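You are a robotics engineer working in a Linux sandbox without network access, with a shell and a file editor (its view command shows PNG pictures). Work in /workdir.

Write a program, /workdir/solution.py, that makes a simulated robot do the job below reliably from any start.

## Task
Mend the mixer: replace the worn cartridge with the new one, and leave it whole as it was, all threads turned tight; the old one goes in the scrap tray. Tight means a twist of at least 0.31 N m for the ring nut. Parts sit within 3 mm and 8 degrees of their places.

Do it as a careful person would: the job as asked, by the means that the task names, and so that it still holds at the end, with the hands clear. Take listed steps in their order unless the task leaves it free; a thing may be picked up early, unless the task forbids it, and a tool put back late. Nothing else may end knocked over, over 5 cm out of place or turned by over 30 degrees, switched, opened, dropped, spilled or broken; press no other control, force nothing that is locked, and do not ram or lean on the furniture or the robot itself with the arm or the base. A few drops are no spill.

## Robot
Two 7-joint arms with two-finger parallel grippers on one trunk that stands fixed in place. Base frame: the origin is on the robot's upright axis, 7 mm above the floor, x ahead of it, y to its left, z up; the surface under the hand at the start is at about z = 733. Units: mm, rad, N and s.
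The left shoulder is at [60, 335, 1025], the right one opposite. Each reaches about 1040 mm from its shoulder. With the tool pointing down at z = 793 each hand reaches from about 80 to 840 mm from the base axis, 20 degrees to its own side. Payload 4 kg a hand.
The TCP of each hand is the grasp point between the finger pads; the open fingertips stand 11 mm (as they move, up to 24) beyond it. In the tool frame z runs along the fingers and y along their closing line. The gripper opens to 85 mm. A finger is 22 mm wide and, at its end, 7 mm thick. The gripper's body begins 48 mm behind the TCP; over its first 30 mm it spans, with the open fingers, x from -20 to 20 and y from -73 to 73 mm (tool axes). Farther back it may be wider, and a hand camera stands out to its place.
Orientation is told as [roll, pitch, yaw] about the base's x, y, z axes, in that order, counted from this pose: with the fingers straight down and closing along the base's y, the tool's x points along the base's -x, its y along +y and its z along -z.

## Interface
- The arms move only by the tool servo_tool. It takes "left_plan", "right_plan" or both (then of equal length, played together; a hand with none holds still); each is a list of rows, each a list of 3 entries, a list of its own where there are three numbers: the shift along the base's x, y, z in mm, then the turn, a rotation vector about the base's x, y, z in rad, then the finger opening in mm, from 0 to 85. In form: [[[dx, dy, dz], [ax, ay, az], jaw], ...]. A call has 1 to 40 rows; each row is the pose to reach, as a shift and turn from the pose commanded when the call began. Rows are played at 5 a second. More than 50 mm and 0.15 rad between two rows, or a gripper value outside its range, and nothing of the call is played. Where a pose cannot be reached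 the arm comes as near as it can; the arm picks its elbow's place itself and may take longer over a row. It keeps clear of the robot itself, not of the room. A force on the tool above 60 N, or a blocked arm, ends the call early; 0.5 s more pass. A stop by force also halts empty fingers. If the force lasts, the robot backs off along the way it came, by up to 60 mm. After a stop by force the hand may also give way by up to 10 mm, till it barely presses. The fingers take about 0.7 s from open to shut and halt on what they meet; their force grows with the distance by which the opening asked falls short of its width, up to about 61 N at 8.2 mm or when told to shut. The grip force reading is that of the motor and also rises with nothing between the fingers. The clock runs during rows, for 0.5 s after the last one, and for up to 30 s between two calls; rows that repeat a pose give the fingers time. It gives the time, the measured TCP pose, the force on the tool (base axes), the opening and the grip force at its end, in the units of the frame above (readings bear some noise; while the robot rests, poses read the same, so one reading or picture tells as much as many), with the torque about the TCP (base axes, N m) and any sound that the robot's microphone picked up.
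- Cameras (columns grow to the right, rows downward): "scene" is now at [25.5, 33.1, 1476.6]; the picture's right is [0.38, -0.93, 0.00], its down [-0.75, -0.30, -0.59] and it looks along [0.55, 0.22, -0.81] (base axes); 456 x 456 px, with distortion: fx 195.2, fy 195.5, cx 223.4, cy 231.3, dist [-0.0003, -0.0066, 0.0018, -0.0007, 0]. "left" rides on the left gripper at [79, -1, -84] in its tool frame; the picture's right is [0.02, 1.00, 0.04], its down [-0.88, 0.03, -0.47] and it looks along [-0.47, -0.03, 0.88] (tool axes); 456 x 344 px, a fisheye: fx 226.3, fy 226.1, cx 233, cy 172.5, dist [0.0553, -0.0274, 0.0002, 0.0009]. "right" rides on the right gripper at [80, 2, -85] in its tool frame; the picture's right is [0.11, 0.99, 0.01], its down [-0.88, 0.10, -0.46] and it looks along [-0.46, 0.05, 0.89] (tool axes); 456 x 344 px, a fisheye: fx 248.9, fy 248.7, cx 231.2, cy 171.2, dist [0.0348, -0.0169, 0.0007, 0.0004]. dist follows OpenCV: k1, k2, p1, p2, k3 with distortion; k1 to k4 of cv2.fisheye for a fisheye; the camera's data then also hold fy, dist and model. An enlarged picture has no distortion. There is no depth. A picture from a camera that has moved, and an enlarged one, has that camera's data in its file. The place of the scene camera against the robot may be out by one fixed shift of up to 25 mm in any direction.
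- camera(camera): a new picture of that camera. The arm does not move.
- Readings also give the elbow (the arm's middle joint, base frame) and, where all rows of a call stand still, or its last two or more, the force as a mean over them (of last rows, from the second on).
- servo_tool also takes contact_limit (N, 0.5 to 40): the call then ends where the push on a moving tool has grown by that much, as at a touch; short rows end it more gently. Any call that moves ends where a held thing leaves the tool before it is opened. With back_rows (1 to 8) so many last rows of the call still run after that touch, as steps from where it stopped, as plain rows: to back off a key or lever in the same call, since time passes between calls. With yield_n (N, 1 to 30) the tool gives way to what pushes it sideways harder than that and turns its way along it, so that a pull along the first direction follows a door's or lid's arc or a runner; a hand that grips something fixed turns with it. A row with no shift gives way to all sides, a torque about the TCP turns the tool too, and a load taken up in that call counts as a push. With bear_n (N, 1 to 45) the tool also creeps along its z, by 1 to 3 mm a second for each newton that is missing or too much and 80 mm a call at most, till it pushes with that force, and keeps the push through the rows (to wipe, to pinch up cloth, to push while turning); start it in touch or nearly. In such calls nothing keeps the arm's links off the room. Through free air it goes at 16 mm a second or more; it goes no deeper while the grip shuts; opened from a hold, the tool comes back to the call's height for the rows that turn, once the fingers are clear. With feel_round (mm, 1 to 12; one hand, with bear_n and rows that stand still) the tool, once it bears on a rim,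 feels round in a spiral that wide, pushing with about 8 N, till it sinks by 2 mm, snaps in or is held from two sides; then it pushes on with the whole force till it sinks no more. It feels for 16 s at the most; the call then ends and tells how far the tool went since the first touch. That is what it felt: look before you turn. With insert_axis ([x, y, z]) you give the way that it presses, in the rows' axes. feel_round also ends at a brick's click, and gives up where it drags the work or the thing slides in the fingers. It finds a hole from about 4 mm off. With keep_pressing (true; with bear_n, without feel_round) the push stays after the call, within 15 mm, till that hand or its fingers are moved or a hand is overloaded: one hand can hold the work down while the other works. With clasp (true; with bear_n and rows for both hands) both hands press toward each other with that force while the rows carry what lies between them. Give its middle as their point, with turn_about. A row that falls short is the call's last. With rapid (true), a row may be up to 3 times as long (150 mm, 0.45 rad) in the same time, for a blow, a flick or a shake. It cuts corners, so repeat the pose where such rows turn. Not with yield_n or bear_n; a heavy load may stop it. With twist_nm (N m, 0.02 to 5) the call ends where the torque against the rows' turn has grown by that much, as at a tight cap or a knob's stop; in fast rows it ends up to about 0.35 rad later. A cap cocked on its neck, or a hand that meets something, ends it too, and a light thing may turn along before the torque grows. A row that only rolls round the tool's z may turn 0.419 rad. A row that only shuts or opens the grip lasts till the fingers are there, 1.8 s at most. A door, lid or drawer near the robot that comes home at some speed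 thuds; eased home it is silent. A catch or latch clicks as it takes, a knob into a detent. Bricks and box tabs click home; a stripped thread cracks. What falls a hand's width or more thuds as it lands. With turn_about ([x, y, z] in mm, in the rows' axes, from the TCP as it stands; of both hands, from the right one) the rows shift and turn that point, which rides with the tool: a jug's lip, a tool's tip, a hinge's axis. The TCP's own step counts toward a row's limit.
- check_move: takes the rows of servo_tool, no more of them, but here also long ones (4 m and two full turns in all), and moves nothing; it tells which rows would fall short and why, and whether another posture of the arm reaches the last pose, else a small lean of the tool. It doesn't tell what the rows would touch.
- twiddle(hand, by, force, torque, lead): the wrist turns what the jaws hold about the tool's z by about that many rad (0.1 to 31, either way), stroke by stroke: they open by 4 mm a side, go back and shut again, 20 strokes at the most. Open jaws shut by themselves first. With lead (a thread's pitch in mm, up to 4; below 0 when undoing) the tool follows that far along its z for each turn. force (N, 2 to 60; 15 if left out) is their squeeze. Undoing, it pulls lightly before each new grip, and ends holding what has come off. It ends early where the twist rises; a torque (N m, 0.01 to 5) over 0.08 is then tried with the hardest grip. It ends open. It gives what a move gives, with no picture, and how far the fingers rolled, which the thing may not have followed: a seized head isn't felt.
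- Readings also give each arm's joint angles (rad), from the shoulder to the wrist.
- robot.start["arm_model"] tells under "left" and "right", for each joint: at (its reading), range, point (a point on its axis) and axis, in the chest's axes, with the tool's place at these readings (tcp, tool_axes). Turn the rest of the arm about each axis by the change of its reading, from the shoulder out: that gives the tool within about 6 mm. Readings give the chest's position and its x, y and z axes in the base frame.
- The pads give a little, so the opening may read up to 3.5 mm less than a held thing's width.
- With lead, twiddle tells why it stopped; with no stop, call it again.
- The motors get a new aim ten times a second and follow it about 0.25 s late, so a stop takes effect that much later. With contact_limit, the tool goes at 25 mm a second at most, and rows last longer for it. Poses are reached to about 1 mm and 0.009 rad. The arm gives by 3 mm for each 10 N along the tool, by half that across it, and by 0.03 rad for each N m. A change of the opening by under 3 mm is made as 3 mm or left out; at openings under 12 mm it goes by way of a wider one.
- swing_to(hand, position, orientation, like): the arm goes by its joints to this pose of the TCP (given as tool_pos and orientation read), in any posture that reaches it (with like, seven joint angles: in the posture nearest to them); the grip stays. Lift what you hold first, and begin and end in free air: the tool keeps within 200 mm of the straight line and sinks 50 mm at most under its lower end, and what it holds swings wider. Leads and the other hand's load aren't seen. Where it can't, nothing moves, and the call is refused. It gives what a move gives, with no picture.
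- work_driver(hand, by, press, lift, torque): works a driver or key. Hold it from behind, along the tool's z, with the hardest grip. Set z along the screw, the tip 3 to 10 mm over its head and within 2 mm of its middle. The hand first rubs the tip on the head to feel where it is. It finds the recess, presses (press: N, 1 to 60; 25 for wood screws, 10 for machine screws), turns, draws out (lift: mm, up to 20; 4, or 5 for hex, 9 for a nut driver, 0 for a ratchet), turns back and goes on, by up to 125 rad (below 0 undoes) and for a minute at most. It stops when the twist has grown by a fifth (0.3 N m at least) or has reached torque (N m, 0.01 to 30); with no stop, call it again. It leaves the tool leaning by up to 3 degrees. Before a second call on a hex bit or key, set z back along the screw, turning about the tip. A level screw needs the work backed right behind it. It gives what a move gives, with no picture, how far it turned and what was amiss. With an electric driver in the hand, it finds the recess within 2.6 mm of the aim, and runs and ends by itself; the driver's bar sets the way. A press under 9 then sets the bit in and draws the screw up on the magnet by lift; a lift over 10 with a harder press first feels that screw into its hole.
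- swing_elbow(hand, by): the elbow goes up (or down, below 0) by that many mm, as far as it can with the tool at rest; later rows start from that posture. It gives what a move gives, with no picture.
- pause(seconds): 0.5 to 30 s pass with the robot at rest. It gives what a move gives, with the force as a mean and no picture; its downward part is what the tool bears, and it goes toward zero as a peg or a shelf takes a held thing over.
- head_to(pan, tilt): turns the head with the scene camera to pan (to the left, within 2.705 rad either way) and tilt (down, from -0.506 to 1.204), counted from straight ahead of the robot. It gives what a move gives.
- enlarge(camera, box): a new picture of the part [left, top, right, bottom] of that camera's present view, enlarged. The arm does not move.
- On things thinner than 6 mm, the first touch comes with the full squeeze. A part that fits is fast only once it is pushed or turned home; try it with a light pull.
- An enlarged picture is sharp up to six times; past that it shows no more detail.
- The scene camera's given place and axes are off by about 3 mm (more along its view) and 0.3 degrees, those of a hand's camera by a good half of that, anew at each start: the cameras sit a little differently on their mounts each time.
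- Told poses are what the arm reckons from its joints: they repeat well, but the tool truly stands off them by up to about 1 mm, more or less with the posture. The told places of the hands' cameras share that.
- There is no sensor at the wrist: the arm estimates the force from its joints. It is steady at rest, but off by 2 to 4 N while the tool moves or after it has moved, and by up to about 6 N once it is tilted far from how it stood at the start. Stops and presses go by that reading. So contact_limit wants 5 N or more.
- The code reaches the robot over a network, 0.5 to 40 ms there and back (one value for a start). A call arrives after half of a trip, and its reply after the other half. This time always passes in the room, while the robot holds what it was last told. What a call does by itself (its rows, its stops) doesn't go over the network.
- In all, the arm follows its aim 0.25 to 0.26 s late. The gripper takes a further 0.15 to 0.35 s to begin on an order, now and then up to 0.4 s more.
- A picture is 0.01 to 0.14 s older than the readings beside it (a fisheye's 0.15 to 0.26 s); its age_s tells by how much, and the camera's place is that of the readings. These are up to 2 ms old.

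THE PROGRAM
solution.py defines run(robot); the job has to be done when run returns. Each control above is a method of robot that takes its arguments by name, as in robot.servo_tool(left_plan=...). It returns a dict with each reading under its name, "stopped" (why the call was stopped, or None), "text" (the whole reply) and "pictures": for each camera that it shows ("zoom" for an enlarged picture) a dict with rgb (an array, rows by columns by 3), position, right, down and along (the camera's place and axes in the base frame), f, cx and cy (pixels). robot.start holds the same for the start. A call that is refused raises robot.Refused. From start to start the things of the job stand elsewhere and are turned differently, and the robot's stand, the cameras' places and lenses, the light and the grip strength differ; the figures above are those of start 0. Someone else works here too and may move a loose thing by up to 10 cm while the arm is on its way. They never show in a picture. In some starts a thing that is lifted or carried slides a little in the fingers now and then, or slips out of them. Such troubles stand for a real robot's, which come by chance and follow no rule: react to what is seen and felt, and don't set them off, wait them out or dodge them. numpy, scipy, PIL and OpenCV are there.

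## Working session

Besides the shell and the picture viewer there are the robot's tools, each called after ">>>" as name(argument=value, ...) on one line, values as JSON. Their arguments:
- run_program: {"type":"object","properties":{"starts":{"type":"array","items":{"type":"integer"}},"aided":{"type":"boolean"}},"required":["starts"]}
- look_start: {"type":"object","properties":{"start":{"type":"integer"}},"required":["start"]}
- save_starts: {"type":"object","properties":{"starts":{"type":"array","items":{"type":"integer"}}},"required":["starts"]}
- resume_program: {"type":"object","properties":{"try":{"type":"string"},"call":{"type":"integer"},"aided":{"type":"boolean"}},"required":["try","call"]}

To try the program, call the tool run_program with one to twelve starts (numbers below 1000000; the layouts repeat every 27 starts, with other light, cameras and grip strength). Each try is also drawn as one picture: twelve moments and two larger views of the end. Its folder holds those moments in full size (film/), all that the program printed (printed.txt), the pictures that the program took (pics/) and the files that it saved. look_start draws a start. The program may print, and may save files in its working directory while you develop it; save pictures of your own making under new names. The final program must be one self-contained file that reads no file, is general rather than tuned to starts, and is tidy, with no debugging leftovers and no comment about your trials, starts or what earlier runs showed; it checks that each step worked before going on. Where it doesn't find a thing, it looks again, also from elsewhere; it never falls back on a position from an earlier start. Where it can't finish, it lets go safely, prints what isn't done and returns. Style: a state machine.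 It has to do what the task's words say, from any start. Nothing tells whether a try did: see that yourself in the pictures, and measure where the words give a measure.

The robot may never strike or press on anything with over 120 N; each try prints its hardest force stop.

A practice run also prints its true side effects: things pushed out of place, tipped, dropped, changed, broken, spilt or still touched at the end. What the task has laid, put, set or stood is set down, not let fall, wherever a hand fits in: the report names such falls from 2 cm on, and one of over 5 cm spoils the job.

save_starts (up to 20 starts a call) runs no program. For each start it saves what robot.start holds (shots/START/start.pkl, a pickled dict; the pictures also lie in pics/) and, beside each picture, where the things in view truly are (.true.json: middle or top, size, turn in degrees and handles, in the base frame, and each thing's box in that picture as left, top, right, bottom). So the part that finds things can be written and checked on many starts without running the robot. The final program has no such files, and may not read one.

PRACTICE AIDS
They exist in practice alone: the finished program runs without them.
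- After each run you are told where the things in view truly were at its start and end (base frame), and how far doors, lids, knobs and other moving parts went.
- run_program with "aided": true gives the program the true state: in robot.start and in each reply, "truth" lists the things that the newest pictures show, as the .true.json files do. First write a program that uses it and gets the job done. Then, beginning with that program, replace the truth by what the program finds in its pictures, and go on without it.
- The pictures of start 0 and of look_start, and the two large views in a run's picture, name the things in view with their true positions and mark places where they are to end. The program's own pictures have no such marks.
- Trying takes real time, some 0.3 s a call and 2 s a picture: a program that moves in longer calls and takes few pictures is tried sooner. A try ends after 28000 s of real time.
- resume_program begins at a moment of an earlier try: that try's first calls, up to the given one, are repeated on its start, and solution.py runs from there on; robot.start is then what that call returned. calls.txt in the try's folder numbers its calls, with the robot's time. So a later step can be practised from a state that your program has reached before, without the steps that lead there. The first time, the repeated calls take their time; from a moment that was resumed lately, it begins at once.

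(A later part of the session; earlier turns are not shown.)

```bash
cd /workdir && cat dev/src/f_bench.py dev/src/g_plan.py
```

```text
# ---------------------------------------------------------------- what is seen on the table

class Bench:
    """What is known of the table and the things on it, and how pictures add to that."""

    CELL = 5
    LOW, HIGH = np.array([200, -1100]), np.array([1200, 1100])
    GOOD_FIT = 0.4

    def __init__(self):
        self.lever = Part("lever", LEVER, is_black, 120.3, 8, 51.4, 40, 12, 3, sag=0.049)
        self.ring = Part("stop ring", RING, is_red, 118.3, 6, 27.8, 40, 5, 3)
        self.dome = Part("dome cover", DOME, is_black, 95.4, 7.5, 51.6, 55, 7, 13)
        self.nut = Part("ring nut", NUT, is_brass, 97.3, 6, 45.7, 53, 7, 8)
        self.worn = Part("worn cartridge", CARTRIDGE, is_tan, 71.2, 41.5, 22.9, 46, 26, 25)
        self.new = replace(self.worn, name="new cartridge", colour=is_blue, place=Place.UNKNOWN)
        self.parts = [self.lever, self.ring, self.dome, self.nut, self.worn, self.new]
        self.mixer = self.tray = None
        self.size, self.level = 1.0, 733.0
        xs, ys = (np.arange(low, high, self.CELL) for low, high in zip(self.LOW, self.HIGH))
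        self.cells = grid(xs, ys, [0]).reshape(len(xs), len(ys), 3)
        self.bare = np.zeros(self.cells.shape[:2])          # distance to the bare table's border
        self.back = np.full(self.cells.shape[:2], np.inf)   # distance to what stands behind

    def body(self, part, pose=None):
        return Body(part.shape, part.pose if pose is None else pose, self.size)

    def centre(self, part):
        return apply(part.pose, part.middle * self.size * UP)

    def seat(self, part):
        return self.mixer @ shift(z=part.seat * self.size)

    def seated(self, part):
        up = shift(z=part.middle)
        return self.body(part, self.seat(part) @ up @ turn(y=-part.sag) @ inv(up))

    def stack(self, but=None):
        """The mixer and the parts that are on it."""
        if self.mixer is None:
            return []
        return [Body(MIXER, self.mixer, self.size)] + [
            self.seated(p) for p in self.parts if p.place is Place.MIXER and p is not but]

    def loose(self, but=None):
        return [self.tray] * (self.tray is not None) + [
            self.body(p) for p in self.parts
            if p.place in (Place.TABLE, Place.TRAY) and p is not but]

    def held(self):
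        return [self.body(p) for p in self.parts if p.place is Place.HAND]

    def in_tray(self, part):
        floor = self.tray.pieces()[0]
        return floor.distance(np.append(self.centre(part)[:2], self.tray.pose[2, 3] + 2)) < -1

    def at(self, chart, points):
        index = np.rint((points[..., :2] - self.LOW) / self.CELL).astype(int)
        return chart[tuple(np.clip(index, 0, np.array(chart.shape) - 1).T)]

    def room(self, points, bodies):
        """Distance from each point to these bodies and to whatever leans at the table's back."""
        height = points[:, 2] - self.level
        back = self.at(self.back, points - np.outer(height, [0.25, 0, 0]))
        return np.min([np.maximum(back, height - 310), *(b.distance(points) for b in bodies)], 0)

    # the survey

    def chart(self, views):
        """Maps the bare table, and what stands behind it, from wide views."""
        cells = self.cells + self.level * UP
        bare = np.any([view.sample(view.bare, cells) for view in views], 0)
        known = np.any([b.distance(cells) < 20 for b in self.stack() + self.loose()], 0)
        bulk = ndimage.distance_transform_edt(~(bare | known)) * self.CELL > 30
        bulk &= np.logical_or.accumulate(bare)
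        self.bare = ndimage.distance_transform_edt(bare | known) * self.CELL
        self.back = ndimage.distance_transform_edt(~bulk) * self.CELL - 30

    def find_mixer(self, views):
        """Looks for a slim dark column and fits the mixer's shape there."""
        spots = grid(np.arange(350, 950, 6), np.arange(-800, 800, 6), [self.level])
        score = np.zeros(len(spots))
        for view in views:
            dark = is_black(*view.tones) & ~view.cover()
            aside = unit(np.cross(UP, spots - view.eye))
            for height, offset in grid(np.arange(20, 150, 25), [-45, -15, 0, 15, 45]):
                hits = view.sample(dark, spots + offset * aside + height * UP)
                score += hits * (1 if abs(offset) < 25 else -0.8)
        for _ in range(3):
            spot = spots[np.argmax(score)]
            score[norm(spots - spot) < 50] = 0
            self.mixer = shift(*spot)
            column = [body.pieces()[0] for body in self.stack()]
            fit = Fit(views, column, self.mixer, [5, 5, 8, 0, 0, 0],
                      moves(around(16, 4), around(12, 4), around(16, 4)), 8)
            self.mixer = best_turn(views, Body(MIXER, fit.motion @ self.mixer), tolerance=6)
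            fit = Fit(views, self.stack(), self.mixer, [5, 5, 8, 0, 0, 0.1], catch=8)
            self.mixer = fit.motion @ self.mixer
            if fit.support > 0.25:
                self.level = self.mixer[2, 3]
                return True
        self.mixer = None
        return False

    def patches(self, view, colour, height, area):
        """Patches of a colour and at least that area, laid at this height, likeliest first."""
        alike = [self.body(p) for p in self.parts if p.colour is colour and p.place is Place.TABLE]
        hiding = self.stack() + alike + self.held()
        label, count = ndimage.label(ndimage.binary_opening(
            colour(*view.tones) & ~view.cover(hiding)))
        ground = view.bare | view.cover(self.loose() + hiding)
        found = []
        for patch in (label == k + 1 for k in range(count)):
            points = view.on_level(np.argwhere(patch)[:, ::-1], self.level + height)
            if np.sum(view.pixels_per_mm(points)**-2) > area:
                away = ndimage.distance_transform_edt(~patch)
                found.append((ground[(away > 5) & (away < 18)].mean(), points))
        return [points for share, points in sorted(found, key=first)[::-1] if share > 0.15]

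    def find_tray(self, view):
        """Takes the largest red patch for the tray. True if all of it is in view."""
        boxes = [cv2.minAreaRect(patch[:, :2].astype(np.float32))
                 for patch in self.patches(view, is_red, 25, 1500)]
        boxes = [(min(sides), centre, sides, angle) for centre, sides, angle in boxes
                 if 45 < min(sides) and max(sides) < 230]
        if not boxes:
            return False
        _, centre, sides, angle = max(boxes)
        self.tray = Body(tray_shape(*sides), upright((*centre, self.level), math.radians(angle)))
        return min(sides) > 100 and max(sides) > 132

    def find_part(self, part, arm, view):
        """Looks closely at each patch of the part's colour."""
        for patch in self.patches(view, part.colour, min(part.middle, 17), part.radius**2)[:4]:
            if np.ptp(patch, axis=0).max() < 140:
                spot = np.median(patch, 0)
                part.pose = shift(*spot[:2], self.level)
                if self.see_part(part, arm.zoom(spot, 70), 24):
                    part.place = Place.TABLE
                    return True
        return False

    # close looks

    def see_part(self, part, view, reach=12):
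        """Fits a loose part near where it is thought to be. True if it is there."""
        others = self.stack() + self.loose(but=part)
        body, pivot = self.body(part), shift(*self.centre(part))
        fit = Fit([view], body.pieces()[:1], pivot, [3, 3, 3, 0, 0, 0],
                  moves(around(reach, 1.2), around(reach, 1.2)), 2, others)
        body = body.moved(fit.motion)
        if part.keyed:
            body.pose = best_turn([view], body, others)
            fit = Fit([view], [body], fit.motion @ pivot, [1, 1, 1, 0, 0, 0.05], others=others)
            body = body.moved(fit.motion)
        if fit.support > self.GOOD_FIT:
            part.pose = body.pose
        return fit.support > self.GOOD_FIT

    def see_held(self, part, view, tool):
        """Fits the part in the fingers, where it may have slid or tilted. True if it is there."""
        axis, closing = part.pose[:3, 2], tool[:3, 1]
        across = unit(np.cross(closing, axis))
        pivot = frame(np.column_stack([across, np.cross(axis, across), axis]),
                      apply(part.pose, part.hold * UP))
        yaws = around(0.06, 0.03) if part.keyed else [0]
        fits = []
        for search in (moves(around(3, 1), [0], around(3, 1), around(0.06, 0.06), yaws),
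                       moves(around(9, 1.5), [0], around(12, 1.5), around(0.42, 0.06))):
            fits.append(Fit([view], [self.body(part)], pivot,
                            [2, 0.5, 2, 0.004, 0.05, 0.08 * part.keyed], search, 2))
            if fits[-1].support > 0.65:
                break
        fit = max(fits, key=lambda fit: fit.support)
        if fit.support > self.GOOD_FIT:
            part.pose = fit.motion @ part.pose
        return fit.support > self.GOOD_FIT

    def see_mixer(self, view, but=None, reach=3):
        """Fits the mixer, leaving out a part that may not be in its seat."""
        others = self.held() + ([self.seated(but)] if but else [])
        top = shift(z=110 * self.size)
        pivot = self.mixer @ top
        fit = Fit([view], self.stack(but), pivot, [2, 2, 3, 0.004, 0.004, 0.02],
                  sightwise(view, pivot, reach), 2, others)
        if fit.support < 0.3:
            raise Setback("the mixer is not seen where it should be")
        seen = fit.motion @ pivot
        self.mixer = upright(seen[:3, 3], heading(seen)) @ inv(top)

    def see_mounted(self, part, view):
        """Fits the part on the mixer, at any height over its seat. True if it is there."""
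        self.see_mixer(view, but=part)
        body = self.seated(part)
        fit = Fit([view], [body], body.pose @ shift(z=part.hold),
                  [0.5, 0.5, 1, 0.02, 0.02, 0.05 * part.keyed],
                  moves(around(1, 1), around(1, 1), np.arange(-2, part.lift - 8),
                        yaw=around(0.15 * part.keyed, 0.03)), others=self.stack(but=part))
        if fit.support > self.GOOD_FIT:
            part.pose = fit.motion @ body.pose
        return fit.support > self.GOOD_FIT

    def see_seated(self, part, view):
        """True if the part is home, judged more strictly across the line of sight than along."""
        if not self.see_mounted(part, view):
            return False
        seated = self.seated(part).pose
        aside = np.cross(part.pose[:3, 3] - seated[:3, 3], unit(seated[:3, 3] - view.eye))
        return norm(aside) < 1.6 and close(part.pose, seated, 3.5, 0.12)

    def measure_mixer(self, views):
        """Finds the size at which close views from two sides put the mixer in the same place."""
        rays = []
        for view in views:
            self.see_mixer(view, reach=15)
            self.mixer = best_turn([view], self.stack()[0], self.stack()[1:], 1.5)
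            self.see_mixer(view)
            rays.append(apply(self.mixer, 135 * self.size * UP) - view.eye)
        spread = rays[0] - rays[1]
        growth = (views[1].eye - views[0].eye) @ spread / (spread @ spread)
        if abs(self.size * growth - 1) > 0.12:
            raise Setback("two views of the mixer disagree")
        self.size *= growth
        tops = [view.eye + growth * ray for view, ray in zip(views, rays)]
        self.mixer[:3, 3] = np.mean(tops, 0) - 135 * self.size * UP
        self.level = self.mixer[2, 3]


# ---------------------------------------------------------------- choosing grips, places and ways

def cheapest(options, surcharge):
    """Of (cost, *choice) options the one whose cost plus surcharge(*choice) is least.

    Returns that sum and the choice, or infinity and None.
    """
    best = math.inf, None
    for cost, *choice in sorted(options, key=first):
        if cost >= best[0]:
            break
        best = min(best, (cost + surcharge(*choice), choice), key=first)
    return best


class Planner:
    """Picks tool poses that an arm reaches and that keep the hand clear of other things.

    A grip is the pose of the tool in the frame of the part that it holds.
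    """

    PLAY = 16                       # by which the open fingers are wider than a part
    RELAY = 6.0                     # cost of putting a part down on the way and taking it anew
    TURNS = around(math.pi, math.pi / 12)[1:]

    def __init__(self, bench, arms):
        self.bench, self.arms = bench, arms

    @property
    def worker(self):
        """The arm that works at the mixer."""
        return min(self.arms, key=lambda arm: norm(arm.shoulder - self.bench.mixer[:3, 3]))

    def opening(self, part):
        return round(part.width * self.bench.size + self.PLAY)

    def strain(self, arm, tool, part):
        """How awkward it is to come down on the part with this tool pose."""
        if not (arm.reaches(tool) and arm.reaches(shift(z=part.lift) @ tool)):
            return math.inf
        bench, skin = self.bench, hand_skin(self.opening(part))
        if apply(tool, skin[skin[:, 2] < -18])[:, 2].min() < bench.level + 6:
            return math.inf
        at_mixer = norm(tool[:2, 3] - bench.mixer[:2, 3]) < 20
        points = np.concatenate([apply(tool, skin) + rise * UP for rise in (0, 30, 60)])
        room = bench.room(points, bench.loose(but=part) + bench.stack() * (not at_mixer)).min()
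        if room < 3:
            return math.inf
        return 15 / min(room, 25) - 0.6 + 2 * max(abs(arm.spin(tool)) - 2.15, 0)

    def grips(self, part, pose):
        """(cost, grip) of the ways to hold the part there; cheapest is upright, facing the key."""
        point = apply(pose, part.hold * self.bench.size * UP)
        depth = fingertip(part.width * self.bench.size) - PAD_CORNER
        for twist, lean in grid(self.TURNS, around(0.9, 0.15)):
            if part is not self.bench.lever or abs(math.sin(twist)) < 0.55:
                lifted = point + (11 - PAD_CORNER) * abs(math.sin(lean)) * UP
                tool = tool_pose(lifted, heading(pose) + math.pi + twist, lean) @ shift(z=-depth)
                yield 0.4 * abs(twist) + 8 * abs(lean), inv(pose) @ tool

    def goals(self, part, place):
        """(cost, pose) of the ways in which the part may end up in that place."""
        if place is Place.TRAY:
            middle = upright(apply(self.bench.tray.pose, 4 * UP), heading(part.pose))
            return [(0.05 * abs(angle), middle @ turn(z=angle)) for angle in self.TURNS]
        return [(2 * abs(angle), self.bench.seat(part) @ turn(z=angle))
                for angle in ([0] if part.keyed else self.TURNS)]

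    def delivery(self, arm, grip, part, place):
        """Cost and [pose of the part] of putting it in that place with this arm and grip."""
        key_hidden = part.keyed and abs(wrap(heading(grip) - math.pi)) > 0.9
        if place is Place.MIXER and (arm is not self.worker or key_hidden):
            return math.inf, None
        return cheapest(self.goals(part, place), lambda pose: self.strain(arm, pose @ grip, part))

    def handling(self, part, place, tug=0):
        """The best arm and grip for the part in that place, and for pulling on it that hard."""
        def surcharge(arm, grip):
            weakness = max(tug - arm.strength(pose @ grip), 0)
            return self.strain(arm, pose @ grip, part) + weakness

        pose = min(self.goals(part, place), key=first)[1]
        options = [(cost + (arm is not self.worker), arm, grip) for cost, grip
                   in self.grips(part, pose) for arm in self.arms
                   if arm is self.worker or place is not Place.MIXER]
        _, choice = cheapest(options, surcharge)
        if choice is None:
            raise Setback(f"no hand reaches the place of the {part.name} {place.value}")
        return choice

    def pick(self, part, place):
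        """The best arm and grip for taking the part from the table toward that place."""
        def surcharge(arm, grip):
            strain = self.strain(arm, part.pose @ grip, part)
            if strain == math.inf:
                return strain
            return strain + min(self.delivery(arm, grip, part, place)[0], self.RELAY)

        _, choice = cheapest([(cost + arm.resting, arm, grip) for cost, grip
                              in self.grips(part, part.pose) for arm in self.arms], surcharge)
        if choice is None:
            raise Setback(f"no hand gets at the {part.name}")
        return choice

    def parking(self, arm, grip, part, place):
        """A free pose on the table from which the held part can later go on to that place."""
        def surcharge(spot, angle):
            pose = upright(spot, heading(part.pose) + angle)
            if not (arm.reaches(pose @ grip) and next_arm.reaches(pose @ next_grip)):
                return math.inf
            points = apply(pose, skin)
            if bench.at(bench.bare, points).min() < 20 or bench.room(points, others).min() < 35:
                return math.inf
            return 3 * (self.strain(arm, pose @ grip, part)
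                        + self.strain(next_arm, pose @ next_grip, part))

        bench = self.bench
        next_arm, next_grip = self.handling(part, place)
        others, skin = bench.stack() + bench.loose(), bench.body(part, np.eye(4)).skin()
        spots = bench.cells[::4, ::4].reshape(-1, 3) + bench.level * UP
        spots = spots[(bench.at(bench.bare, spots) > 45) & (bench.room(spots, others) > 60)]
        costs = norm(spots[:, :2] - part.pose[:2, 3]) / 150
        for user in (arm, next_arm):
            costs += np.maximum(np.abs(norm(spots[:, :2] - user.shoulder[:2]) - 510) - 100, 0) / 40
        costs += np.maximum(130 - bench.at(bench.back, spots), 0) / 50
        _, choice = cheapest([(cost + 0.5 * abs(angle), spot, angle) for cost, spot
                              in zip(costs, spots) for angle in self.TURNS[1::2]], surcharge)
        if choice is None:
            raise Setback(f"there is no free place for the {part.name}")
        return upright(choice[0], heading(part.pose) + choice[1])

    def stroke(self, arm, direction):
        """How far the hand at the nut can turn that way."""
        angle = 0.0
        while abs(angle) < 2.7:
            tool = turn_about(self.bench.mixer[:3, 3], angle + 0.2 * direction) @ arm.aim
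            if self.strain(arm, tool, self.bench.nut) > 1.5 or arm.spin(tool) * direction > 1.9:
                break
            angle += 0.2 * direction
        return angle

    def route(self, arm, goal):
        """The lowest way to the goal on which the hand and its load pass over everything."""
        load = [apply(inv(arm.pose), body.skin()[::3]) for body in self.bench.held()]
        skin = np.concatenate([hand_skin(round(max(arm.gap, arm.jaw))), *load])
        others = self.bench.stack() + self.bench.loose()
        for height in max(arm.aim[2, 3], goal[2, 3]) + np.arange(0, 400, 12):
            corners = arm.route(goal, height)
            poses = [between(a, b, share) for a, b in zip(corners, corners[1:-1])
                     for share in np.linspace(0, 1, 2 + int(np.dot(apart(a, b), [0.06, 6])))]
            points = np.concatenate([apply(pose, skin) for pose in poses])
            if self.bench.room(points, others).min() > 18:
                return corners
        raise Setback("there is no clear way")
```

```bash
cd /workdir && cat dev/src/h_job.py; cat dev/debug.py; cat build.sh ed.py
```

```text
# ---------------------------------------------------------------- the job

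class State(Enum):
    PREPARE = auto()
    SURVEY = auto()
    MEASURE = auto()
    CHOOSE = auto()
    TAKE_OFF = auto()
    UNSCREW = auto()
    PICK_UP = auto()
    LIFT = auto()
    PARK = auto()
    SCRAP = auto()
    FIT = auto()
    SCREW = auto()
    LET_GO = auto()
    RECOVER = auto()
    FIND = auto()
    GIVE_UP = auto()
    WITHDRAW = auto()
    END = auto()


class Repair:
    """The state machine. Each state is the method of its name and returns the next state."""

    SETBACKS = 8                    # borne in one errand
    PITCH = 1.5
    TIGHT, AMPLE = 0.31, 0.55       # twist asked for the ring nut, and twist aimed at

    def __init__(self, robot):
        self.robot = robot
        self.arms = [Arm(robot, side) for side in ("left", "right")]
        self.bench = bench = Bench()
        self.planner = Planner(bench, self.arms)
        covers = [bench.lever, bench.ring, bench.dome, bench.nut]
        self.errands = [*((part, Place.TABLE) for part in covers), (bench.worn, Place.TRAY),
                        *((part, Place.MIXER) for part in [bench.new, *reversed(covers)])]
        self.grip = None
        self.surveyed = False
        self.setbacks = 0

    def run(self):
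        state = State.PREPARE
        while state is not State.END:
            try:
                state = getattr(self, state.name.lower())()
            except (Setback, self.robot.Refused) as trouble:
                print(f"Setback in {state.name}: {trouble}")
                state = self.after_setback(state)
        for part, place in self.errands:
            print(f"Not done: putting the {part.name} {place.value} (now {part.place.value}).")
        if not self.errands:
            print("The mixer is mended and the worn cartridge is in the scrap tray.")

    def after_setback(self, state):
        self.setbacks += 1
        if state in (State.GIVE_UP, State.WITHDRAW):
            return State.WITHDRAW if state is State.GIVE_UP else State.END
        if self.setbacks > self.SETBACKS:
            return State.GIVE_UP
        return State.RECOVER if self.surveyed else State.SURVEY

    @property
    def part(self):
        return self.errands[0][0]

    @property
    def home(self):
        """Where the present part is to be at the end."""
        return Place.TRAY if self.part is self.bench.worn else Place.MIXER

    def errand_done(self):
        part, place = self.errands.pop(0)
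        print(f"The {part.name} is {place.value}.")
        self.setbacks = 0
        return State.CHOOSE

    # states

    def prepare(self):
        for arm in self.arms:
            if arm.gap < 84:
                arm.set_jaw(85)
            arm.calibrate()
        for arm in self.arms:
            arm.move(tool_pose((470, arm.pose[1, 3], 1100), heading(arm.pose), 0.4))
        return State.SURVEY

    def survey(self):
        bench, views, tray_seen = self.bench, [], False
        for _, view in self.lookouts():
            views.append(view)
            if len(views) > 1 and bench.find_mixer(views):
                break
        else:
            raise Setback("the mixer is not found")
        for arm, view in self.lookouts():
            views.append(view)
            tray_seen = tray_seen or bench.find_tray(view)
            if bench.new.place is Place.UNKNOWN:
                bench.find_part(bench.new, arm, view)
            if tray_seen and bench.new.place is Place.TABLE:
                bench.chart(views)
                return State.MEASURE
        raise Setback(f"the {'new cartridge' if tray_seen else 'scrap tray'} is not found")

    def measure(self):
        bench, arm, views = self.bench, self.planner.worker, []
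        above = apply(bench.mixer, 200 * UP)
        for side in (-1, 1):
            yaw = arm.bearing(tool_pose(above)) + side * 1.7
            self.travel(arm, arm.drawn_in(tool_pose(above, yaw)))
            views.append(arm.zoom(apply(bench.mixer, 100 * UP), 90))
        bench.measure_mixer(views)
        self.surveyed = True
        return State.CHOOSE

    def choose(self):
        if not self.errands:
            return State.WITHDRAW
        if self.part.place is Place.MIXER:
            return State.TAKE_OFF
        if self.part.place is Place.UNKNOWN:
            return State.FIND
        if self.part.place is self.errands[0][1]:
            return self.errand_done()
        if self.part.place is Place.TABLE:
            return State.PICK_UP
        if self.errands[0][1] is Place.TABLE or not self.deliverable():
            return State.PARK
        return State.SCRAP if self.home is Place.TRAY else State.FIT

    def take_off(self):
        bench, part = self.bench, self.part
        arm, grip = self.planner.handling(part, Place.MIXER, part.tug + 3 * self.setbacks)
        self.travel(arm, shift(z=part.lift) @ bench.seat(part) @ grip, self.planner.opening(part))
        if not bench.see_mounted(part, self.mixer_view()):
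            raise Setback(f"the {part.name} is not seen on the mixer")
        tool = upright(part.pose[:3, 3], heading(part.pose)) @ grip
        self.descend(tool)
        self.grasp(tool)
        return State.UNSCREW if part is bench.nut else State.LIFT

    def unscrew(self):
        """Turns the nut back under a light pull until it follows that pull."""
        arm, height, turned = self.arm, self.arm.aim[2, 3], 0.0
        while turned < 8 * math.tau:
            angle = self.planner.stroke(arm, 1)
            before = arm.pose[2, 3]
            if angle and arm.revolve(self.bench.mixer[:3, 3], angle, rise=4.5):
                raise Setback("the ring nut does not turn")
            if arm.pose[2, 3] - before > 2.5:
                arm.slide(shift(z=8) @ arm.aim, 3, contact_limit=Arm.TOUCH)
                if arm.pose[2, 3] - before > 9:
                    return State.LIFT
            turned += max(angle, 0.5)
            self.regrip(-1, height + min(self.PITCH * turned / math.tau, 5))
        raise Setback("the ring nut does not come off")

    def pick_up(self):
        """Hovers and looks until the part is seen right under the hand, then takes it."""
        part = self.part
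        for looks in range(6):
            arm, grip = self.planner.pick(part, self.home)
            hover = shift(z=part.lift) @ part.pose @ grip
            if looks and close(arm.aim, hover, 8, 0.35):
                break
            self.travel(arm, hover, self.planner.opening(part))
            self.see_loose(12)
        else:
            raise Setback(f"the {part.name} is not seen the same way twice")
        tool = part.pose @ grip
        for height in (0.6 * part.lift, 0):
            self.descend(shift(z=height) @ tool)
            self.see_loose(2)
        self.grasp(tool)
        return State.LIFT

    def lift(self):
        arm, part = self.arm, self.part
        goal = shift(z=part.lift) @ arm.aim
        for _ in range(3):
            if not arm.slide(goal, 6) or not self.holding():
                break
            arm.lower_elbow()
        else:
            raise Setback(f"the {part.name} does not come up")
        part.place = Place.HAND
        self.feel_load()
        self.see_load(self.part_view())
        return State.CHOOSE

    def park(self):
        self.set_down(self.planner.parking(self.arm, self.grip, self.part, self.home))
        return State.CHOOSE

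    def scrap(self):
        bench, part = self.bench, self.part
        self.see_tray(self.destination() @ self.grip)
        self.set_down(self.destination())
        self.see_tray(part.pose @ self.grip)
        if not bench.in_tray(part):
            raise Setback(f"the {part.name} is not seen in the scrap tray")
        part.place = Place.TRAY
        return self.errand_done()

    def fit(self):
        bench, arm, part = self.bench, self.arm, self.part
        for _ in range(4):
            hover = shift(z=part.lift) @ self.destination() @ self.grip
            self.travel(arm, hover)
            view = self.mixer_view()
            self.see_load(view)
            bench.see_mixer(view)
            goal = self.destination() @ self.grip
            if close(shift(z=part.lift) @ goal, hover, 3, 0.1):
                break
        arm.move(shift(z=part.lift - 5) @ goal)
        short = self.press(goal, Arm.TOUCH)
        if short > part.snug:
            arm.slide(arm.aim, 1, bear_n=10, feel_round=3)
            arm.aim = arm.pose
            goal[:2, 3] = arm.pose[:2, 3]
            short = self.press(goal, Arm.TOUCH)
        if short > part.snug:
            raise Setback(f"the {part.name} catches {short:.0f} mm over its seat")
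        if part is bench.nut:
            return State.SCREW
        for force in (15, 28, 40):
            if self.press(goal, force) < 0.8:
                break
        return State.LET_GO

    def screw(self):
        """Runs the nut down under a light push, stroke by stroke, until it is tight."""
        arm, centre = self.arm, self.bench.mixer[:3, 3]
        home = (self.bench.seat(self.part) @ self.grip)[2, 3]
        height, turned = arm.pose[2, 3], 0.0
        self.part.place = Place.MIXER
        arm.slide(shift(z=-2) @ arm.aim, 2)
        while turned < 6 * math.tau:
            angle = self.planner.stroke(arm, -1)
            stopped = angle and arm.revolve(centre, angle, rise=-2, twist_nm=0.35)
            if (stopped or arm.twist > self.TIGHT) and self.tighten():
                return State.LET_GO
            turned += max(-angle, 0.5)
            self.regrip(1, max(height - self.PITCH * turned / math.tau, home))
        raise Setback("the ring nut does not come tight")

    def let_go(self):
        self.release(Place.MIXER)
        if not self.bench.see_seated(self.part, self.mixer_view()):
            raise Setback(f"the {self.part.name} is not seen in its seat")
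        return self.errand_done()

    def recover(self):
        if self.part.place is Place.HAND and self.holding():
            self.rise()
            return State.CHOOSE if self.setbacks % 3 else State.PARK
        self.release(Place.UNKNOWN)
        return State.FIND

    def find(self):
        bench, part = self.bench, self.part
        last = bench.mixer if part.pose is None else part.pose
        if norm(last[:2, 3] - bench.mixer[:2, 3]) < 50:
            arm, grip = self.planner.handling(part, Place.MIXER)
            self.travel(arm, shift(z=part.lift) @ bench.seat(part) @ grip)
            if bench.see_mounted(part, self.mixer_view()):
                part.place = Place.MIXER
                return State.CHOOSE
        for arm, view in self.lookouts(last[:2, 3]):
            if bench.find_part(part, arm, view):
                return State.CHOOSE
        raise Setback(f"the {part.name} is not found")

    def give_up(self):
        if self.part.place is Place.HAND and self.holding():
            self.rise()
            self.park()
        elif self.arm.jaw == 0:
            self.release(self.part.place)
        return State.WITHDRAW

    def withdraw(self):
        self.retire(self.arm)
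        return State.END

    # what the states share

    def retire(self, arm):
        if not arm.resting:
            lack = self.bench.level + 375 - arm.aim[2, 3]
            if lack > 40:
                arm.move(arm.drawn_in(shift(z=lack) @ arm.aim))
            arm.rest()

    def travel(self, arm, goal, opening=None):
        """Takes this arm to the goal, with the other one out of its way."""
        if not any(each.resting for each in self.arms):
            self.retire(arm)
        self.retire(next(other for other in self.arms if other is not arm))
        self.arm = arm
        arm.jaw = arm.jaw if opening is None else opening
        corners = [goal] if close(arm.aim, goal, 15, 0.3) else self.planner.route(arm, goal)
        if len(corners) > 1 and not arm.can_follow(corners):
            self.retire(arm)
            self.feel_load()
            corners = self.planner.route(arm, goal)
            if not arm.can_follow(corners):
                arm.refused.append(goal)
                raise Setback("the arm cannot follow the way")
        arm.resting = False
        for corner in corners:
            if not close(arm.aim, corner, 0.5, 0.005):
                arm.move(corner)
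                self.feel_load()

    def lookouts(self, near=None):
        """Wide views, and the arm of each: from where the hands are or near, then from all over."""
        spots = list(grid([500, 700], [0, 280, -280, 560, -560]))
        if near is None:
            yield from ((arm, arm.view()) for arm in reversed(self.arms))
        else:
            spots = [near, *sorted(spots, key=lambda spot: norm(spot - near))]
        for x, y in spots:
            arm = self.arm if y * self.arm.outward > -100 else self.arms[int(y < 0)]
            tool = tool_pose((x, y, self.bench.level + 340))
            self.travel(arm, arm.drawn_in(tool_pose(tool[:3, 3], arm.bearing(tool) + 1.5)), 85)
            yield arm, arm.view()

    def mixer_view(self):
        part = self.part
        height = max(part.seat + part.hold, 105) + 18 * (part.place is Place.HAND)
        return self.arm.zoom(apply(self.bench.mixer, height * self.bench.size * UP), 58)

    def part_view(self):
        radius = 80 if self.part is self.bench.lever else 50
        return self.arm.zoom(self.bench.centre(self.part), radius)

    def deliverable(self):
        return self.planner.delivery(self.arm, self.grip, self.part, self.home)[0] < math.inf

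    def destination(self):
        """The pose in which the held part can be brought home as it is gripped."""
        _, choice = self.planner.delivery(self.arm, self.grip, self.part, self.home)
        if choice is None:
            raise Setback(f"the {self.part.name} cannot be put {self.home.value} as it is held")
        return choice[0]

    def holding(self):
        return self.arm.jaw == 0 and self.arm.gap > 0.3 * self.part.width

    def feel_load(self):
        """Keeps the pose of a held part up to date, and checks that it is still held."""
        if self.errands and self.part.place is Place.HAND:
            self.part.pose = self.arm.pose @ inv(self.grip)
            if not self.holding():
                raise Setback(f"the {self.part.name} slipped out of the fingers")

    def see_load(self, view):
        if not self.bench.see_held(self.part, view, self.arm.pose):
            raise Setback(f"the {self.part.name} is not seen in the fingers")
        self.grip = inv(self.part.pose) @ self.arm.pose

    def see_loose(self, reach):
        if not self.bench.see_part(self.part, self.part_view(), reach):
            raise Setback(f"the {self.part.name} is not seen where it should be")

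    def see_tray(self, tool):
        """Looks at the tray from over this tool pose in it."""
        self.travel(self.arm, self.arm.drawn_in(shift(*(110 * UP - 45 * tool[:3, 0])) @ tool))
        if not self.bench.find_tray(self.arm.view()):
            raise Setback("the scrap tray is not seen where it was")

    def descend(self, tool):
        arm = self.arm
        arm.move(shift(z=arm.aim[2, 3] - tool[2, 3] - 5) @ tool)
        if arm.slide(tool, 5, contact_limit=10) and not close(arm.pose, tool, 3, 0.1):
            raise Setback(f"the fingers meet something over the {self.part.name}")

    def grasp(self, tool):
        arm, part = self.arm, self.part
        arm.set_jaw(0)
        if abs(arm.gap + 0.5 - part.width * self.bench.size) > 2.5:
            raise Setback(f"the fingers miss the {part.name}")
        self.grip = inv(part.pose) @ tool

    def regrip(self, direction, height):
        """Lets the nut go, turns the hand back that way and grips again at this height."""
        arm, width = self.arm, self.part.width * self.bench.size
        arm.slide(shift(z=height - arm.aim[2, 3]) @ arm.aim, 5)
        arm.set_jaw(width + 12)
        angle = self.planner.stroke(arm, direction)
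        if angle:
            arm.revolve(self.bench.mixer[:3, 3], angle, step=0.3, rapid=True)
        arm.set_jaw(0)
        if abs(arm.gap - width) > 3:
            raise Setback("the fingers miss the ring nut")

    def tighten(self):
        """Turns the nut on in small steps, reading the twist at rest. True if it is tight."""
        twists = deque(maxlen=3)
        for _ in range(18):
            self.arm.revolve(self.bench.mixer[:3, 3], -0.035, rest=2)
            twists.append(self.arm.twist)
            if len(twists) == 3 and not 0.15 < np.mean(twists) < self.AMPLE:
                break
        return np.mean(twists) > self.TIGHT

    def press(self, goal, force):
        """Pushes down toward the goal up to that force. Returns how far over it the hand stays."""
        self.arm.slide(shift(z=-2 - 0.7 * force) @ goal, 4, contact_limit=force)
        short = self.arm.pose[2, 3] - goal[2, 3]
        if self.arm.pose[2, 3] - self.arm.aim[2, 3] > 1:
            self.arm.slide(shift(z=short) @ goal, 5)
        self.feel_load()
        return short

    def rise(self):
        """Lifts the hand clear of where it worked."""
        arm = self.arm
        if arm.aim[2, 3] < self.bench.level + 220:
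            arm.slide(arm.drawn_in(shift(z=self.part.lift) @ arm.aim), 10)
            self.feel_load()

    def release(self, place):
        self.arm.set_jaw(max(self.planner.opening(self.part), self.arm.gap + 8 * self.holding()))
        self.part.place = place
        self.rise()

    def set_down(self, pose):
        arm, part = self.arm, self.part
        self.travel(arm, shift(z=25) @ pose @ self.grip)
        self.see_load(self.part_view())
        goal = pose @ self.grip
        arm.move(shift(z=10) @ goal)
        if self.press(goal, Arm.TOUCH) > 7 and self.press(goal, Arm.TOUCH) > 7:
            raise Setback(f"something is in the way of the {part.name}")
        self.release(Place.TABLE)
        self.see_loose(12)


def run(robot):
    Repair(robot).run()


# ======== development only ========
import builtins, pickle, time, traceback, sys
np.set_printoptions(precision=2, suppress=True, linewidth=200)
def log(*a):
    with open('log.txt', 'a') as f: builtins.print(*a, file=f)
def print(*a):
    log('PRINT', *a)
    m = str(a[0])[:90]
    if m.startswith('Not done'):
        if 'nd' in SEEN: return
        SEEN['nd'] = 1
    if (not m.startswith('The ') or 'mended' in m) and m not in SEEN: builtins.print('mended' if 'mended' in m else m)
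    SEEN[m] = 1
SEEN = {}
class Spy:
    def __init__(s, robot): s._r = robot; s.start = robot.start; s.Refused = robot.Refused; s.n = 0; s.t = 0
    def __getattr__(s, name):
        def call(**kw):
            s.n += 1
            r = getattr(s._r, name)(**kw)
            side = kw.get('hand') or ('left' if 'left_plan' in kw else 'right')
            if name in ('servo_tool', 'swing_to', 'swing_elbow', 'pause'):
                s.t = r['time_s']
                plan = kw.get(side + '_plan')
                opts = {k: v for k, v in kw.items() if k in ('contact_limit', 'twist_nm', 'bear_n', 'feel_round')}
                extra = {k: str(v)[:90] for k, v in r.items() if not k.startswith(('left_', 'right_', 'chest', 'head', 'stopped')) and 'joints allow' not in k and k not in ('text', 'pictures', 'truth', 'time_s')}
                f = lambda v, n=1: ' '.join(f'{x:.{n}f}' for x in v)
                log(f' #{s.n} {name[:5]} {side[0]} t{s.t}', f'{len(plan)}x[{f(plan[-1][0])}|{f(plan[-1][1], 2)}|{plan[-1][2]:.0f}]' if plan else '', opts or '', '->', f(r[side + '_tool_pos']), '|', f(r[side + '_orientation'], 3), 'F', f(r[side + '_wrist_force']), 'Tz', r[side + '_torque'][2], 'gap', r[side + '_finger_gap'], 'q', f(r[side + '_joint angles']), ('STOP ' + r['stopped'][:60]) if r['stopped'] else '', extra or '')
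            elif name == 'check_move':
                if 'short' in r['text']: log(f' #{s.n} check', r['text'])
            else: log(f' #{s.n}', name)
            for x in r.get('truth') or []:
                if 'centre' in x:
                    key = (x['centre'], x['yaw'], x['tilt'], x['foot_top_z'])
                    if SEEN.get(x['name']) != key: SEEN[x['name']] = key; log('      T', x['name'], *key)
            return r
        return call
VIEWS = []
_view = View.__init__
def _vinit(s, picture, *a, **k):
    _view(s, picture, *a, **k); s.n = SPY.n
View.__init__ = _vinit
_fit = Fit.__init__
def _finit(s, views, bodies, pivot, spread, search=None, catch=1.5, others=()):
    t = time.process_time(); _fit(s, views, bodies, pivot, spread, search, catch, others)
    who = sys._getframe(1).f_code.co_name; d = inv(pivot) @ s.motion @ pivot
    log(f'    fit {who} sup {s.support:.2f} d', d[:3, 3], 'deg', np.degrees(turn_between(np.eye(4), d)), 'at', (s.motion @ bodies[0].pose)[:3, 3], f'yaw {math.degrees(heading(s.motion @ bodies[0].pose)):.1f} cpu {time.process_time() - t:.1f}')
    v = views[-1]
    if not hasattr(v, 'im'): v.im = (255 * (v.rgb[..., ::-1] / 255) ** 0.7).astype(np.uint8).copy()
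    for _, P, n, sc in Outline([v], [b.moved(s.motion) for b in bodies], np.eye(4), others).samples:
        uv = v.project(P); way, w = v.match(uv, n)
        for p, d in zip(uv, norm(way)):
            cv2.circle(v.im, tuple(np.rint(p * 8).astype(int).tolist()), 8, (0, 255, 0) if d < max(1.5, 0.35 * sc) else (0, 0, 255), -1, cv2.LINE_AA, 3)
    v.k = getattr(v, 'k', 0) + 1
    cv2.putText(v.im, f'{v.n} {who} {s.support:.2f}', (3, 14 + 14 * v.k), 0, 0.45, (255, 0, 255), 1)
    cv2.imwrite(f'fit_{v.n:03d}.jpg', v.im)
Fit.__init__ = _finit
def _wrap(name):
    f = getattr(Repair, name)
    def g(s):
        log(f'== {name} {s.part.name if s.errands else ""} call {SPY.n} t {SPY.t} cpu {time.process_time():.0f} size {s.bench.size:.4f} level {s.bench.level:.1f}')
        return f(s)
    setattr(Repair, name, g)
for _s in State:
    if _s is not State.END: _wrap(_s.name.lower())
def run(robot):
    global SPY
    SPY = Spy(robot); t = time.time()
    try: Repair(SPY).run()
    except Exception: log(traceback.format_exc()); builtins.print(traceback.format_exc()[-500:])
    log('real', time.time() - t, 'cpu', time.process_time())
#!/bin/bash
cd /workdir; cat dev/src/*.py > solution.py; [ "$1" = final ] || cat dev/debug.py >> solution.py; python -m py_compile solution.py; wc -l solution.py
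import glob
def sub(letter, old, new, count=1):
    f=glob.glob(f'/workdir/dev/src/{letter}_*.py')[0]; s=open(f).read()
    assert s.count(old)>=1 and (count==0 or s.count(old)==count), (letter, s.count(old), old[:60])
    open(f,'w').write(s.replace(old,new))
def method(letter, name, new):
    """Replace a whole method (4-space indent) by new text."""
    import re
    f=glob.glob(f'/workdir/dev/src/{letter}_*.py')[0]; s=open(f).read()
    m=re.search(r'^    def '+name+r'\(.*?\n(?=\n+(?:    (?:def|@|#)|\S|\Z))', s, re.S|re.M)
    assert m, name
    open(f,'w').write(s[:m.start()]+new.lstrip('\n')+s[m.end():] if new else s[:m.start()]+s[m.end()+1:])
```

```bash
cd /workdir && cat lg.sh sb.sh tq.sh; for s in 0 1 2 3 4 5 6 8 10 11 12 13; do echo "== $s"; grep -n -B1 -A6 "left the tool" runs/020_start$s/log.txt | cut -c1-210; done
```

```text
#!/bin/bash
# usage: lg.sh run-dir [T]
f=$(echo /workdir/runs/$1)
f=$(find $f -name log.txt | head -1)
if [ "$2" = T ]; then cat $f; else grep -v "      T" $f; fi | sed 's/ q .*\(STOP\|{\)/ \1/; s/ q [-0-9. ]*$//; s/servo //' | cut -c1-210
#!/bin/bash
# usage: sb.sh run pattern before after
/workdir/lg.sh $1 T | grep -v "enlarge$" | sed "s/{'contact_limit': \([0-9.]*\)}/cl\1/; s/stopped in row//; s/(left hand)://; s/(right hand)://; s/-0\.00 /0 /g; s/0\.00 /0 /g; s/  */ /g" | grep -m${5:-1} -B${3:-6} -A${4:-3} "$2" | cut -c1-165
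#!/bin/bash
for d in /workdir/runs/$1_*; do b=$(basename $d); echo -n "$b: "; /workdir/lg.sh $b | awk '/== screw/,/== let_go|PRINT/' | grep "twist_nm\|-0.04|\|-0.03|" | sed 's/.*twist_nm.*Tz \([-0-9.]*\).*STOP.*/S\1/; s/.*twist_nm.*Tz \([-0-9.]*\).*/[\1]/; s/.*Tz \([-0-9.]*\).*/\1/; s/0\././' | tr '\n' ' '; echo; done
== 0
== 1
696-      T new cartridge [520.0, -41.0, 913.0] -87.0 0 [877.0, 948.0]
697: #380 servo l t577.6 11x[172.8 164.4 -0.4|0.00 0.01 0.00|0]  -> 690.0 122.4 936.6 | 0.010 -0.005 1.625 F -0.2 -1.3 -1.2 Tz 0.11 gap 0.0 q 0.4 1.0 0.4 0.6 -0.3 1.6 1.3 STOP stopped in row 10 (left hand): the
698-      T new cartridge [600.0, 137.0, 763.0] -167.0 90 [744.0, 783.0]
699-      T mixer lever [558.0, 149.0, 763.0] -88.0 0 [748.0, 778.0]
700:PRINT Setback in FIT: stopped in row 10 (left hand): the held thing left the tool; the commanded pose is now the measured one
701-== recover new cartridge call 380 t 577.6 cpu 76 size 0.9848 level 747.5
702- #381 servo l t579.1 2x[0.0 0.0 0.0|0.00 0.00 0.00|39]  -> 690.2 122.4 936.7 | 0.010 -0.005 1.623 F 0.2 -1.4 -0.7 Tz 0.11 gap 38.9 q 0.4 1.0 0.4 0.6 -0.3 1.6 1.3  
703- #382 servo l t580.6 5x[0.0 0.0 46.0|0.00 0.00 0.00|39]  -> 690.0 123.0 982.7 | 0.009 -0.005 1.625 F 0.9 -0.7 -4.3 Tz -0.06 gap 38.9 q 0.4 1.0 0.4 0.5 -0.3 1.7 1.3  
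704-== find new cartridge call 382 t 580.6 cpu 76 size 0.9848 level 747.5
705- #384 servo l t582.5 7x[-38.9 12.9 104.9|0.00 0.00 0.00|85]  -> 651.1 135.0 1087.1 | 0.009 -0.005 1.625 F 1.8 -1.8 0.6 Tz 0.04 gap 85.3 q 0.4 0.9 0.4 0.3 -0.3 2.0 1.3  
706- #385 servo l t585.1 10x[-131.3 -175.1 0.2|-0.01 -0.01 -0.80|85]  -> 519.5 -40.1 1088.0 | -0.002 0.000 0.826 F 0.6 1.2 1.8 Tz 0.05 gap 85.3 q 0.8 0.7 0.3 0.7 -0.2 1.8 1.7  
== 2
264-      T worn cartridge [693.0, 259.0, 915.0] -91.0 1 [878.0, 952.0]
265: #147 servo l t240.9 13x[-13.8 -262.9 -0.0|0.01 0.00 -1.05|0]  -> 673.2 46.2 943.9 | 0.000 0.443 2.019 F 0.3 -0.4 -1.0 Tz 0.21 gap 0.0 q -0.2 1.1 -1.3 1.2 0.9 1.1 0.2 STOP stopped in row 9 (left hand): the 
266-      T worn cartridge [741.0, 61.0, 763.0] -80.0 90 [738.0, 788.0]
267:PRINT Setback in SCRAP: stopped in row 9 (left hand): the held thing left the tool; the commanded pose is now the measured one
268-== recover worn cartridge call 147 t 240.9 cpu 19 size 1.0186 level 745.4
269- #148 servo l t242.5 2x[0.0 0.0 0.0|0.00 0.00 0.00|39]  -> 673.1 46.2 943.9 | 0.000 0.443 2.019 F 0.1 -0.6 -1.2 Tz 0.24 gap 38.9 q -0.2 1.1 -1.3 1.2 0.9 1.1 0.2  
270-      T worn cartridge [742.0, 55.0, 763.0] -82.0 90 [738.0, 788.0]
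271- #149 servo l t244.0 5x[0.0 0.0 46.0|0.00 0.00 0.00|39]  -> 673.2 46.2 990.2 | 0.002 0.443 2.019 F 1.3 -0.1 -0.6 Tz 0.14 gap 38.9 q -0.2 1.0 -1.3 1.1 0.9 1.2 0.3  
272-== find worn cartridge call 149 t 244.0 cpu 19 size 1.0186 level 745.4
273- #151 servo l t246.6 10x[20.4 213.0 0.0|0.44 0.09 -0.46|39]  -> 693.6 260.0 989.7 | 0.002 0.004 1.548 F -0.2 0.4 0.2 Tz 0.3 gap 38.9 q -0.2 1.1 -1.3 0.7 1.0 1.8 1.1  
== 3
== 4
== 5
217-      T ring nut [634.0, 48.0, 906.0] -52.0 0 [899.0, 913.0]
218: #120 servo l t199.8 12x[-35.3 270.9 0.0|0.00 -0.00 -0.00|0]  -> 599.0 320.3 924.5 | 0.002 0.003 -2.000 F -0.1 -0.5 -1.2 Tz 0.03 gap 33.6 q -0.4 0.8 -0.9 1.3 0.6 1.3 -1.6 STOP stopped in row 12 (left hand):
219-      T ring nut [582.0, 337.0, 742.0] 161.0 179 [735.0, 749.0]
220:PRINT Setback in PARK: stopped in row 12 (left hand): the held thing left the tool; the commanded pose is now the measured one
221-== recover ring nut call 120 t 199.8 cpu 19 size 0.9887 level 733.8
222- #121 servo l t201.6 6x[0.0 0.0 53.0|0.00 0.00 0.00|0]  -> 598.9 319.8 977.4 | 0.002 0.004 -2.002 F 1.5 0.3 -2.0 Tz -0.18 gap 0.0 q -0.4 0.8 -0.9 1.2 0.6 1.4 -1.6  
223-PRINT Setback in RECOVER: the ring nut slipped out of the fingers
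224-== recover ring nut call 121 t 201.6 cpu 19 size 0.9887 level 733.8
225- #122 servo l t203.3 2x[0.0 0.0 0.0|0.00 0.00 0.00|61]  -> 598.9 319.9 977.1 | 0.002 0.004 -2.002 F 1.5 0.3 -1.7 Tz -0.18 gap 61.2 q -0.4 0.8 -0.9 1.2 0.6 1.4 -1.6  
226-== find ring nut call 122 t 203.3 cpu 19 size 0.9887 level 733.8
== 6
== 8
341-      T worn cartridge [481.0, -102.0, 818.0] -112.0 0 [783.0, 853.0]
342: #186 servo r t304.9 5x[0.0 0.0 62.8|0.00 0.00 0.00|0]  -> 481.4 -98.0 907.4 | -0.002 0.152 1.711 F 1.2 -0.2 0.3 Tz -0.06 gap 0.0 q 0.7 0.6 0.2 1.5 0.0 1.1 -2.0 STOP stopped in row 5 (right hand): the held 
343-      T worn cartridge [485.0, -101.0, 772.0] -114.0 0 [737.0, 807.0]
344:PRINT Setback in SCRAP: stopped in row 5 (right hand): the held thing left the tool; the commanded pose is now the measured one
345-== recover worn cartridge call 186 t 304.9 cpu 32 size 0.9785 level 738.4
346- #187 servo r t306.5 2x[0.0 0.0 0.0|0.00 0.00 0.00|38]  -> 481.4 -98.0 907.4 | -0.002 0.152 1.711 F 1.1 -0.2 0.3 Tz -0.05 gap 38.1 q 0.7 0.6 0.2 1.5 0.0 1.1 -2.0  
347- #188 servo r t308.0 5x[0.0 0.0 46.0|0.00 0.00 0.00|38]  -> 481.3 -98.3 953.7 | -0.002 0.152 1.711 F 2.2 -1.7 1.9 Tz -0.05 gap 38.1 q 0.8 0.5 0.3 1.5 0.0 1.2 -2.0  
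348-== find worn cartridge call 188 t 308.0 cpu 32 size 0.9785 level 738.4
349- #190 servo r t309.9 7x[0.0 0.0 125.0|0.00 0.00 0.00|85]  -> 481.5 -98.2 1078.5 | -0.003 0.152 1.711 F 1.3 -0.6 0.8 Tz -0.06 gap 85.2 q 0.7 0.5 0.3 1.2 0.0 1.6 -1.9  
350- #191 servo r t311.5 5x[-0.2 -2.9 -0.1|0.15 0.05 0.29|85]  -> 481.5 -100.8 1078.3 | -0.002 0.002 1.997 F 1.1 -0.3 1.4 Tz 0.0 gap 85.2 q 0.6 0.4 0.2 1.2 -0.1 1.5 -1.6  
--
660-      T stop ring [601.0, 101.0, 781.0] -97.0 0 [777.0, 785.0]
661: #369 servo l t605.0 7x[0.0 0.0 127.8|0.00 0.00 0.00|0]  -> 600.5 100.8 930.9 | 0.000 0.003 1.452 F 1.5 0.1 -2.0 Tz -0.01 gap 0.0 q 0.7 0.8 0.6 1.1 -0.4 1.3 1.6 STOP stopped in row 7 (left hand): the held t
662-      T stop ring [678.0, 73.0, 746.0] -95.0 22 [735.0, 757.0]
663:PRINT Setback in FIT: stopped in row 7 (left hand): the held thing left the tool; the commanded pose is now the measured one
664-== recover stop ring call 369 t 605.0 cpu 56 size 0.9785 level 738.4
665- #370 servo l t606.8 2x[0.0 0.0 0.0|0.00 0.00 0.00|43]  -> 600.4 100.5 930.5 | 0.000 0.004 1.450 F 1.2 -0.6 -1.5 Tz -0.03 gap 43.2 q 0.7 0.8 0.6 1.1 -0.4 1.3 1.6  
666-      T stop ring [692.0, 74.0, 741.0] -72.0 0 [737.0, 745.0]
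667- #371 servo l t608.1 4x[0.0 0.0 40.0|0.00 0.00 0.00|43]  -> 600.0 101.0 971.0 | 0.000 0.003 1.452 F 0.1 0.0 -0.3 Tz 0.01 gap 43.5 q 0.7 0.8 0.6 1.1 -0.4 1.4 1.5  
668-== find stop ring call 371 t 608.1 cpu 56 size 0.9785 level 738.4
669- #373 servo l t610.0 7x[0.0 0.0 107.5|0.00 0.00 0.00|85]  -> 600.1 100.8 1078.8 | -0.001 0.004 1.450 F 0.1 -0.2 0.1 Tz -0.14 gap 85.2 q 0.6 0.7 0.6 0.7 -0.4 1.8 1.5  
== 10
== 11
== 12
== 13
```

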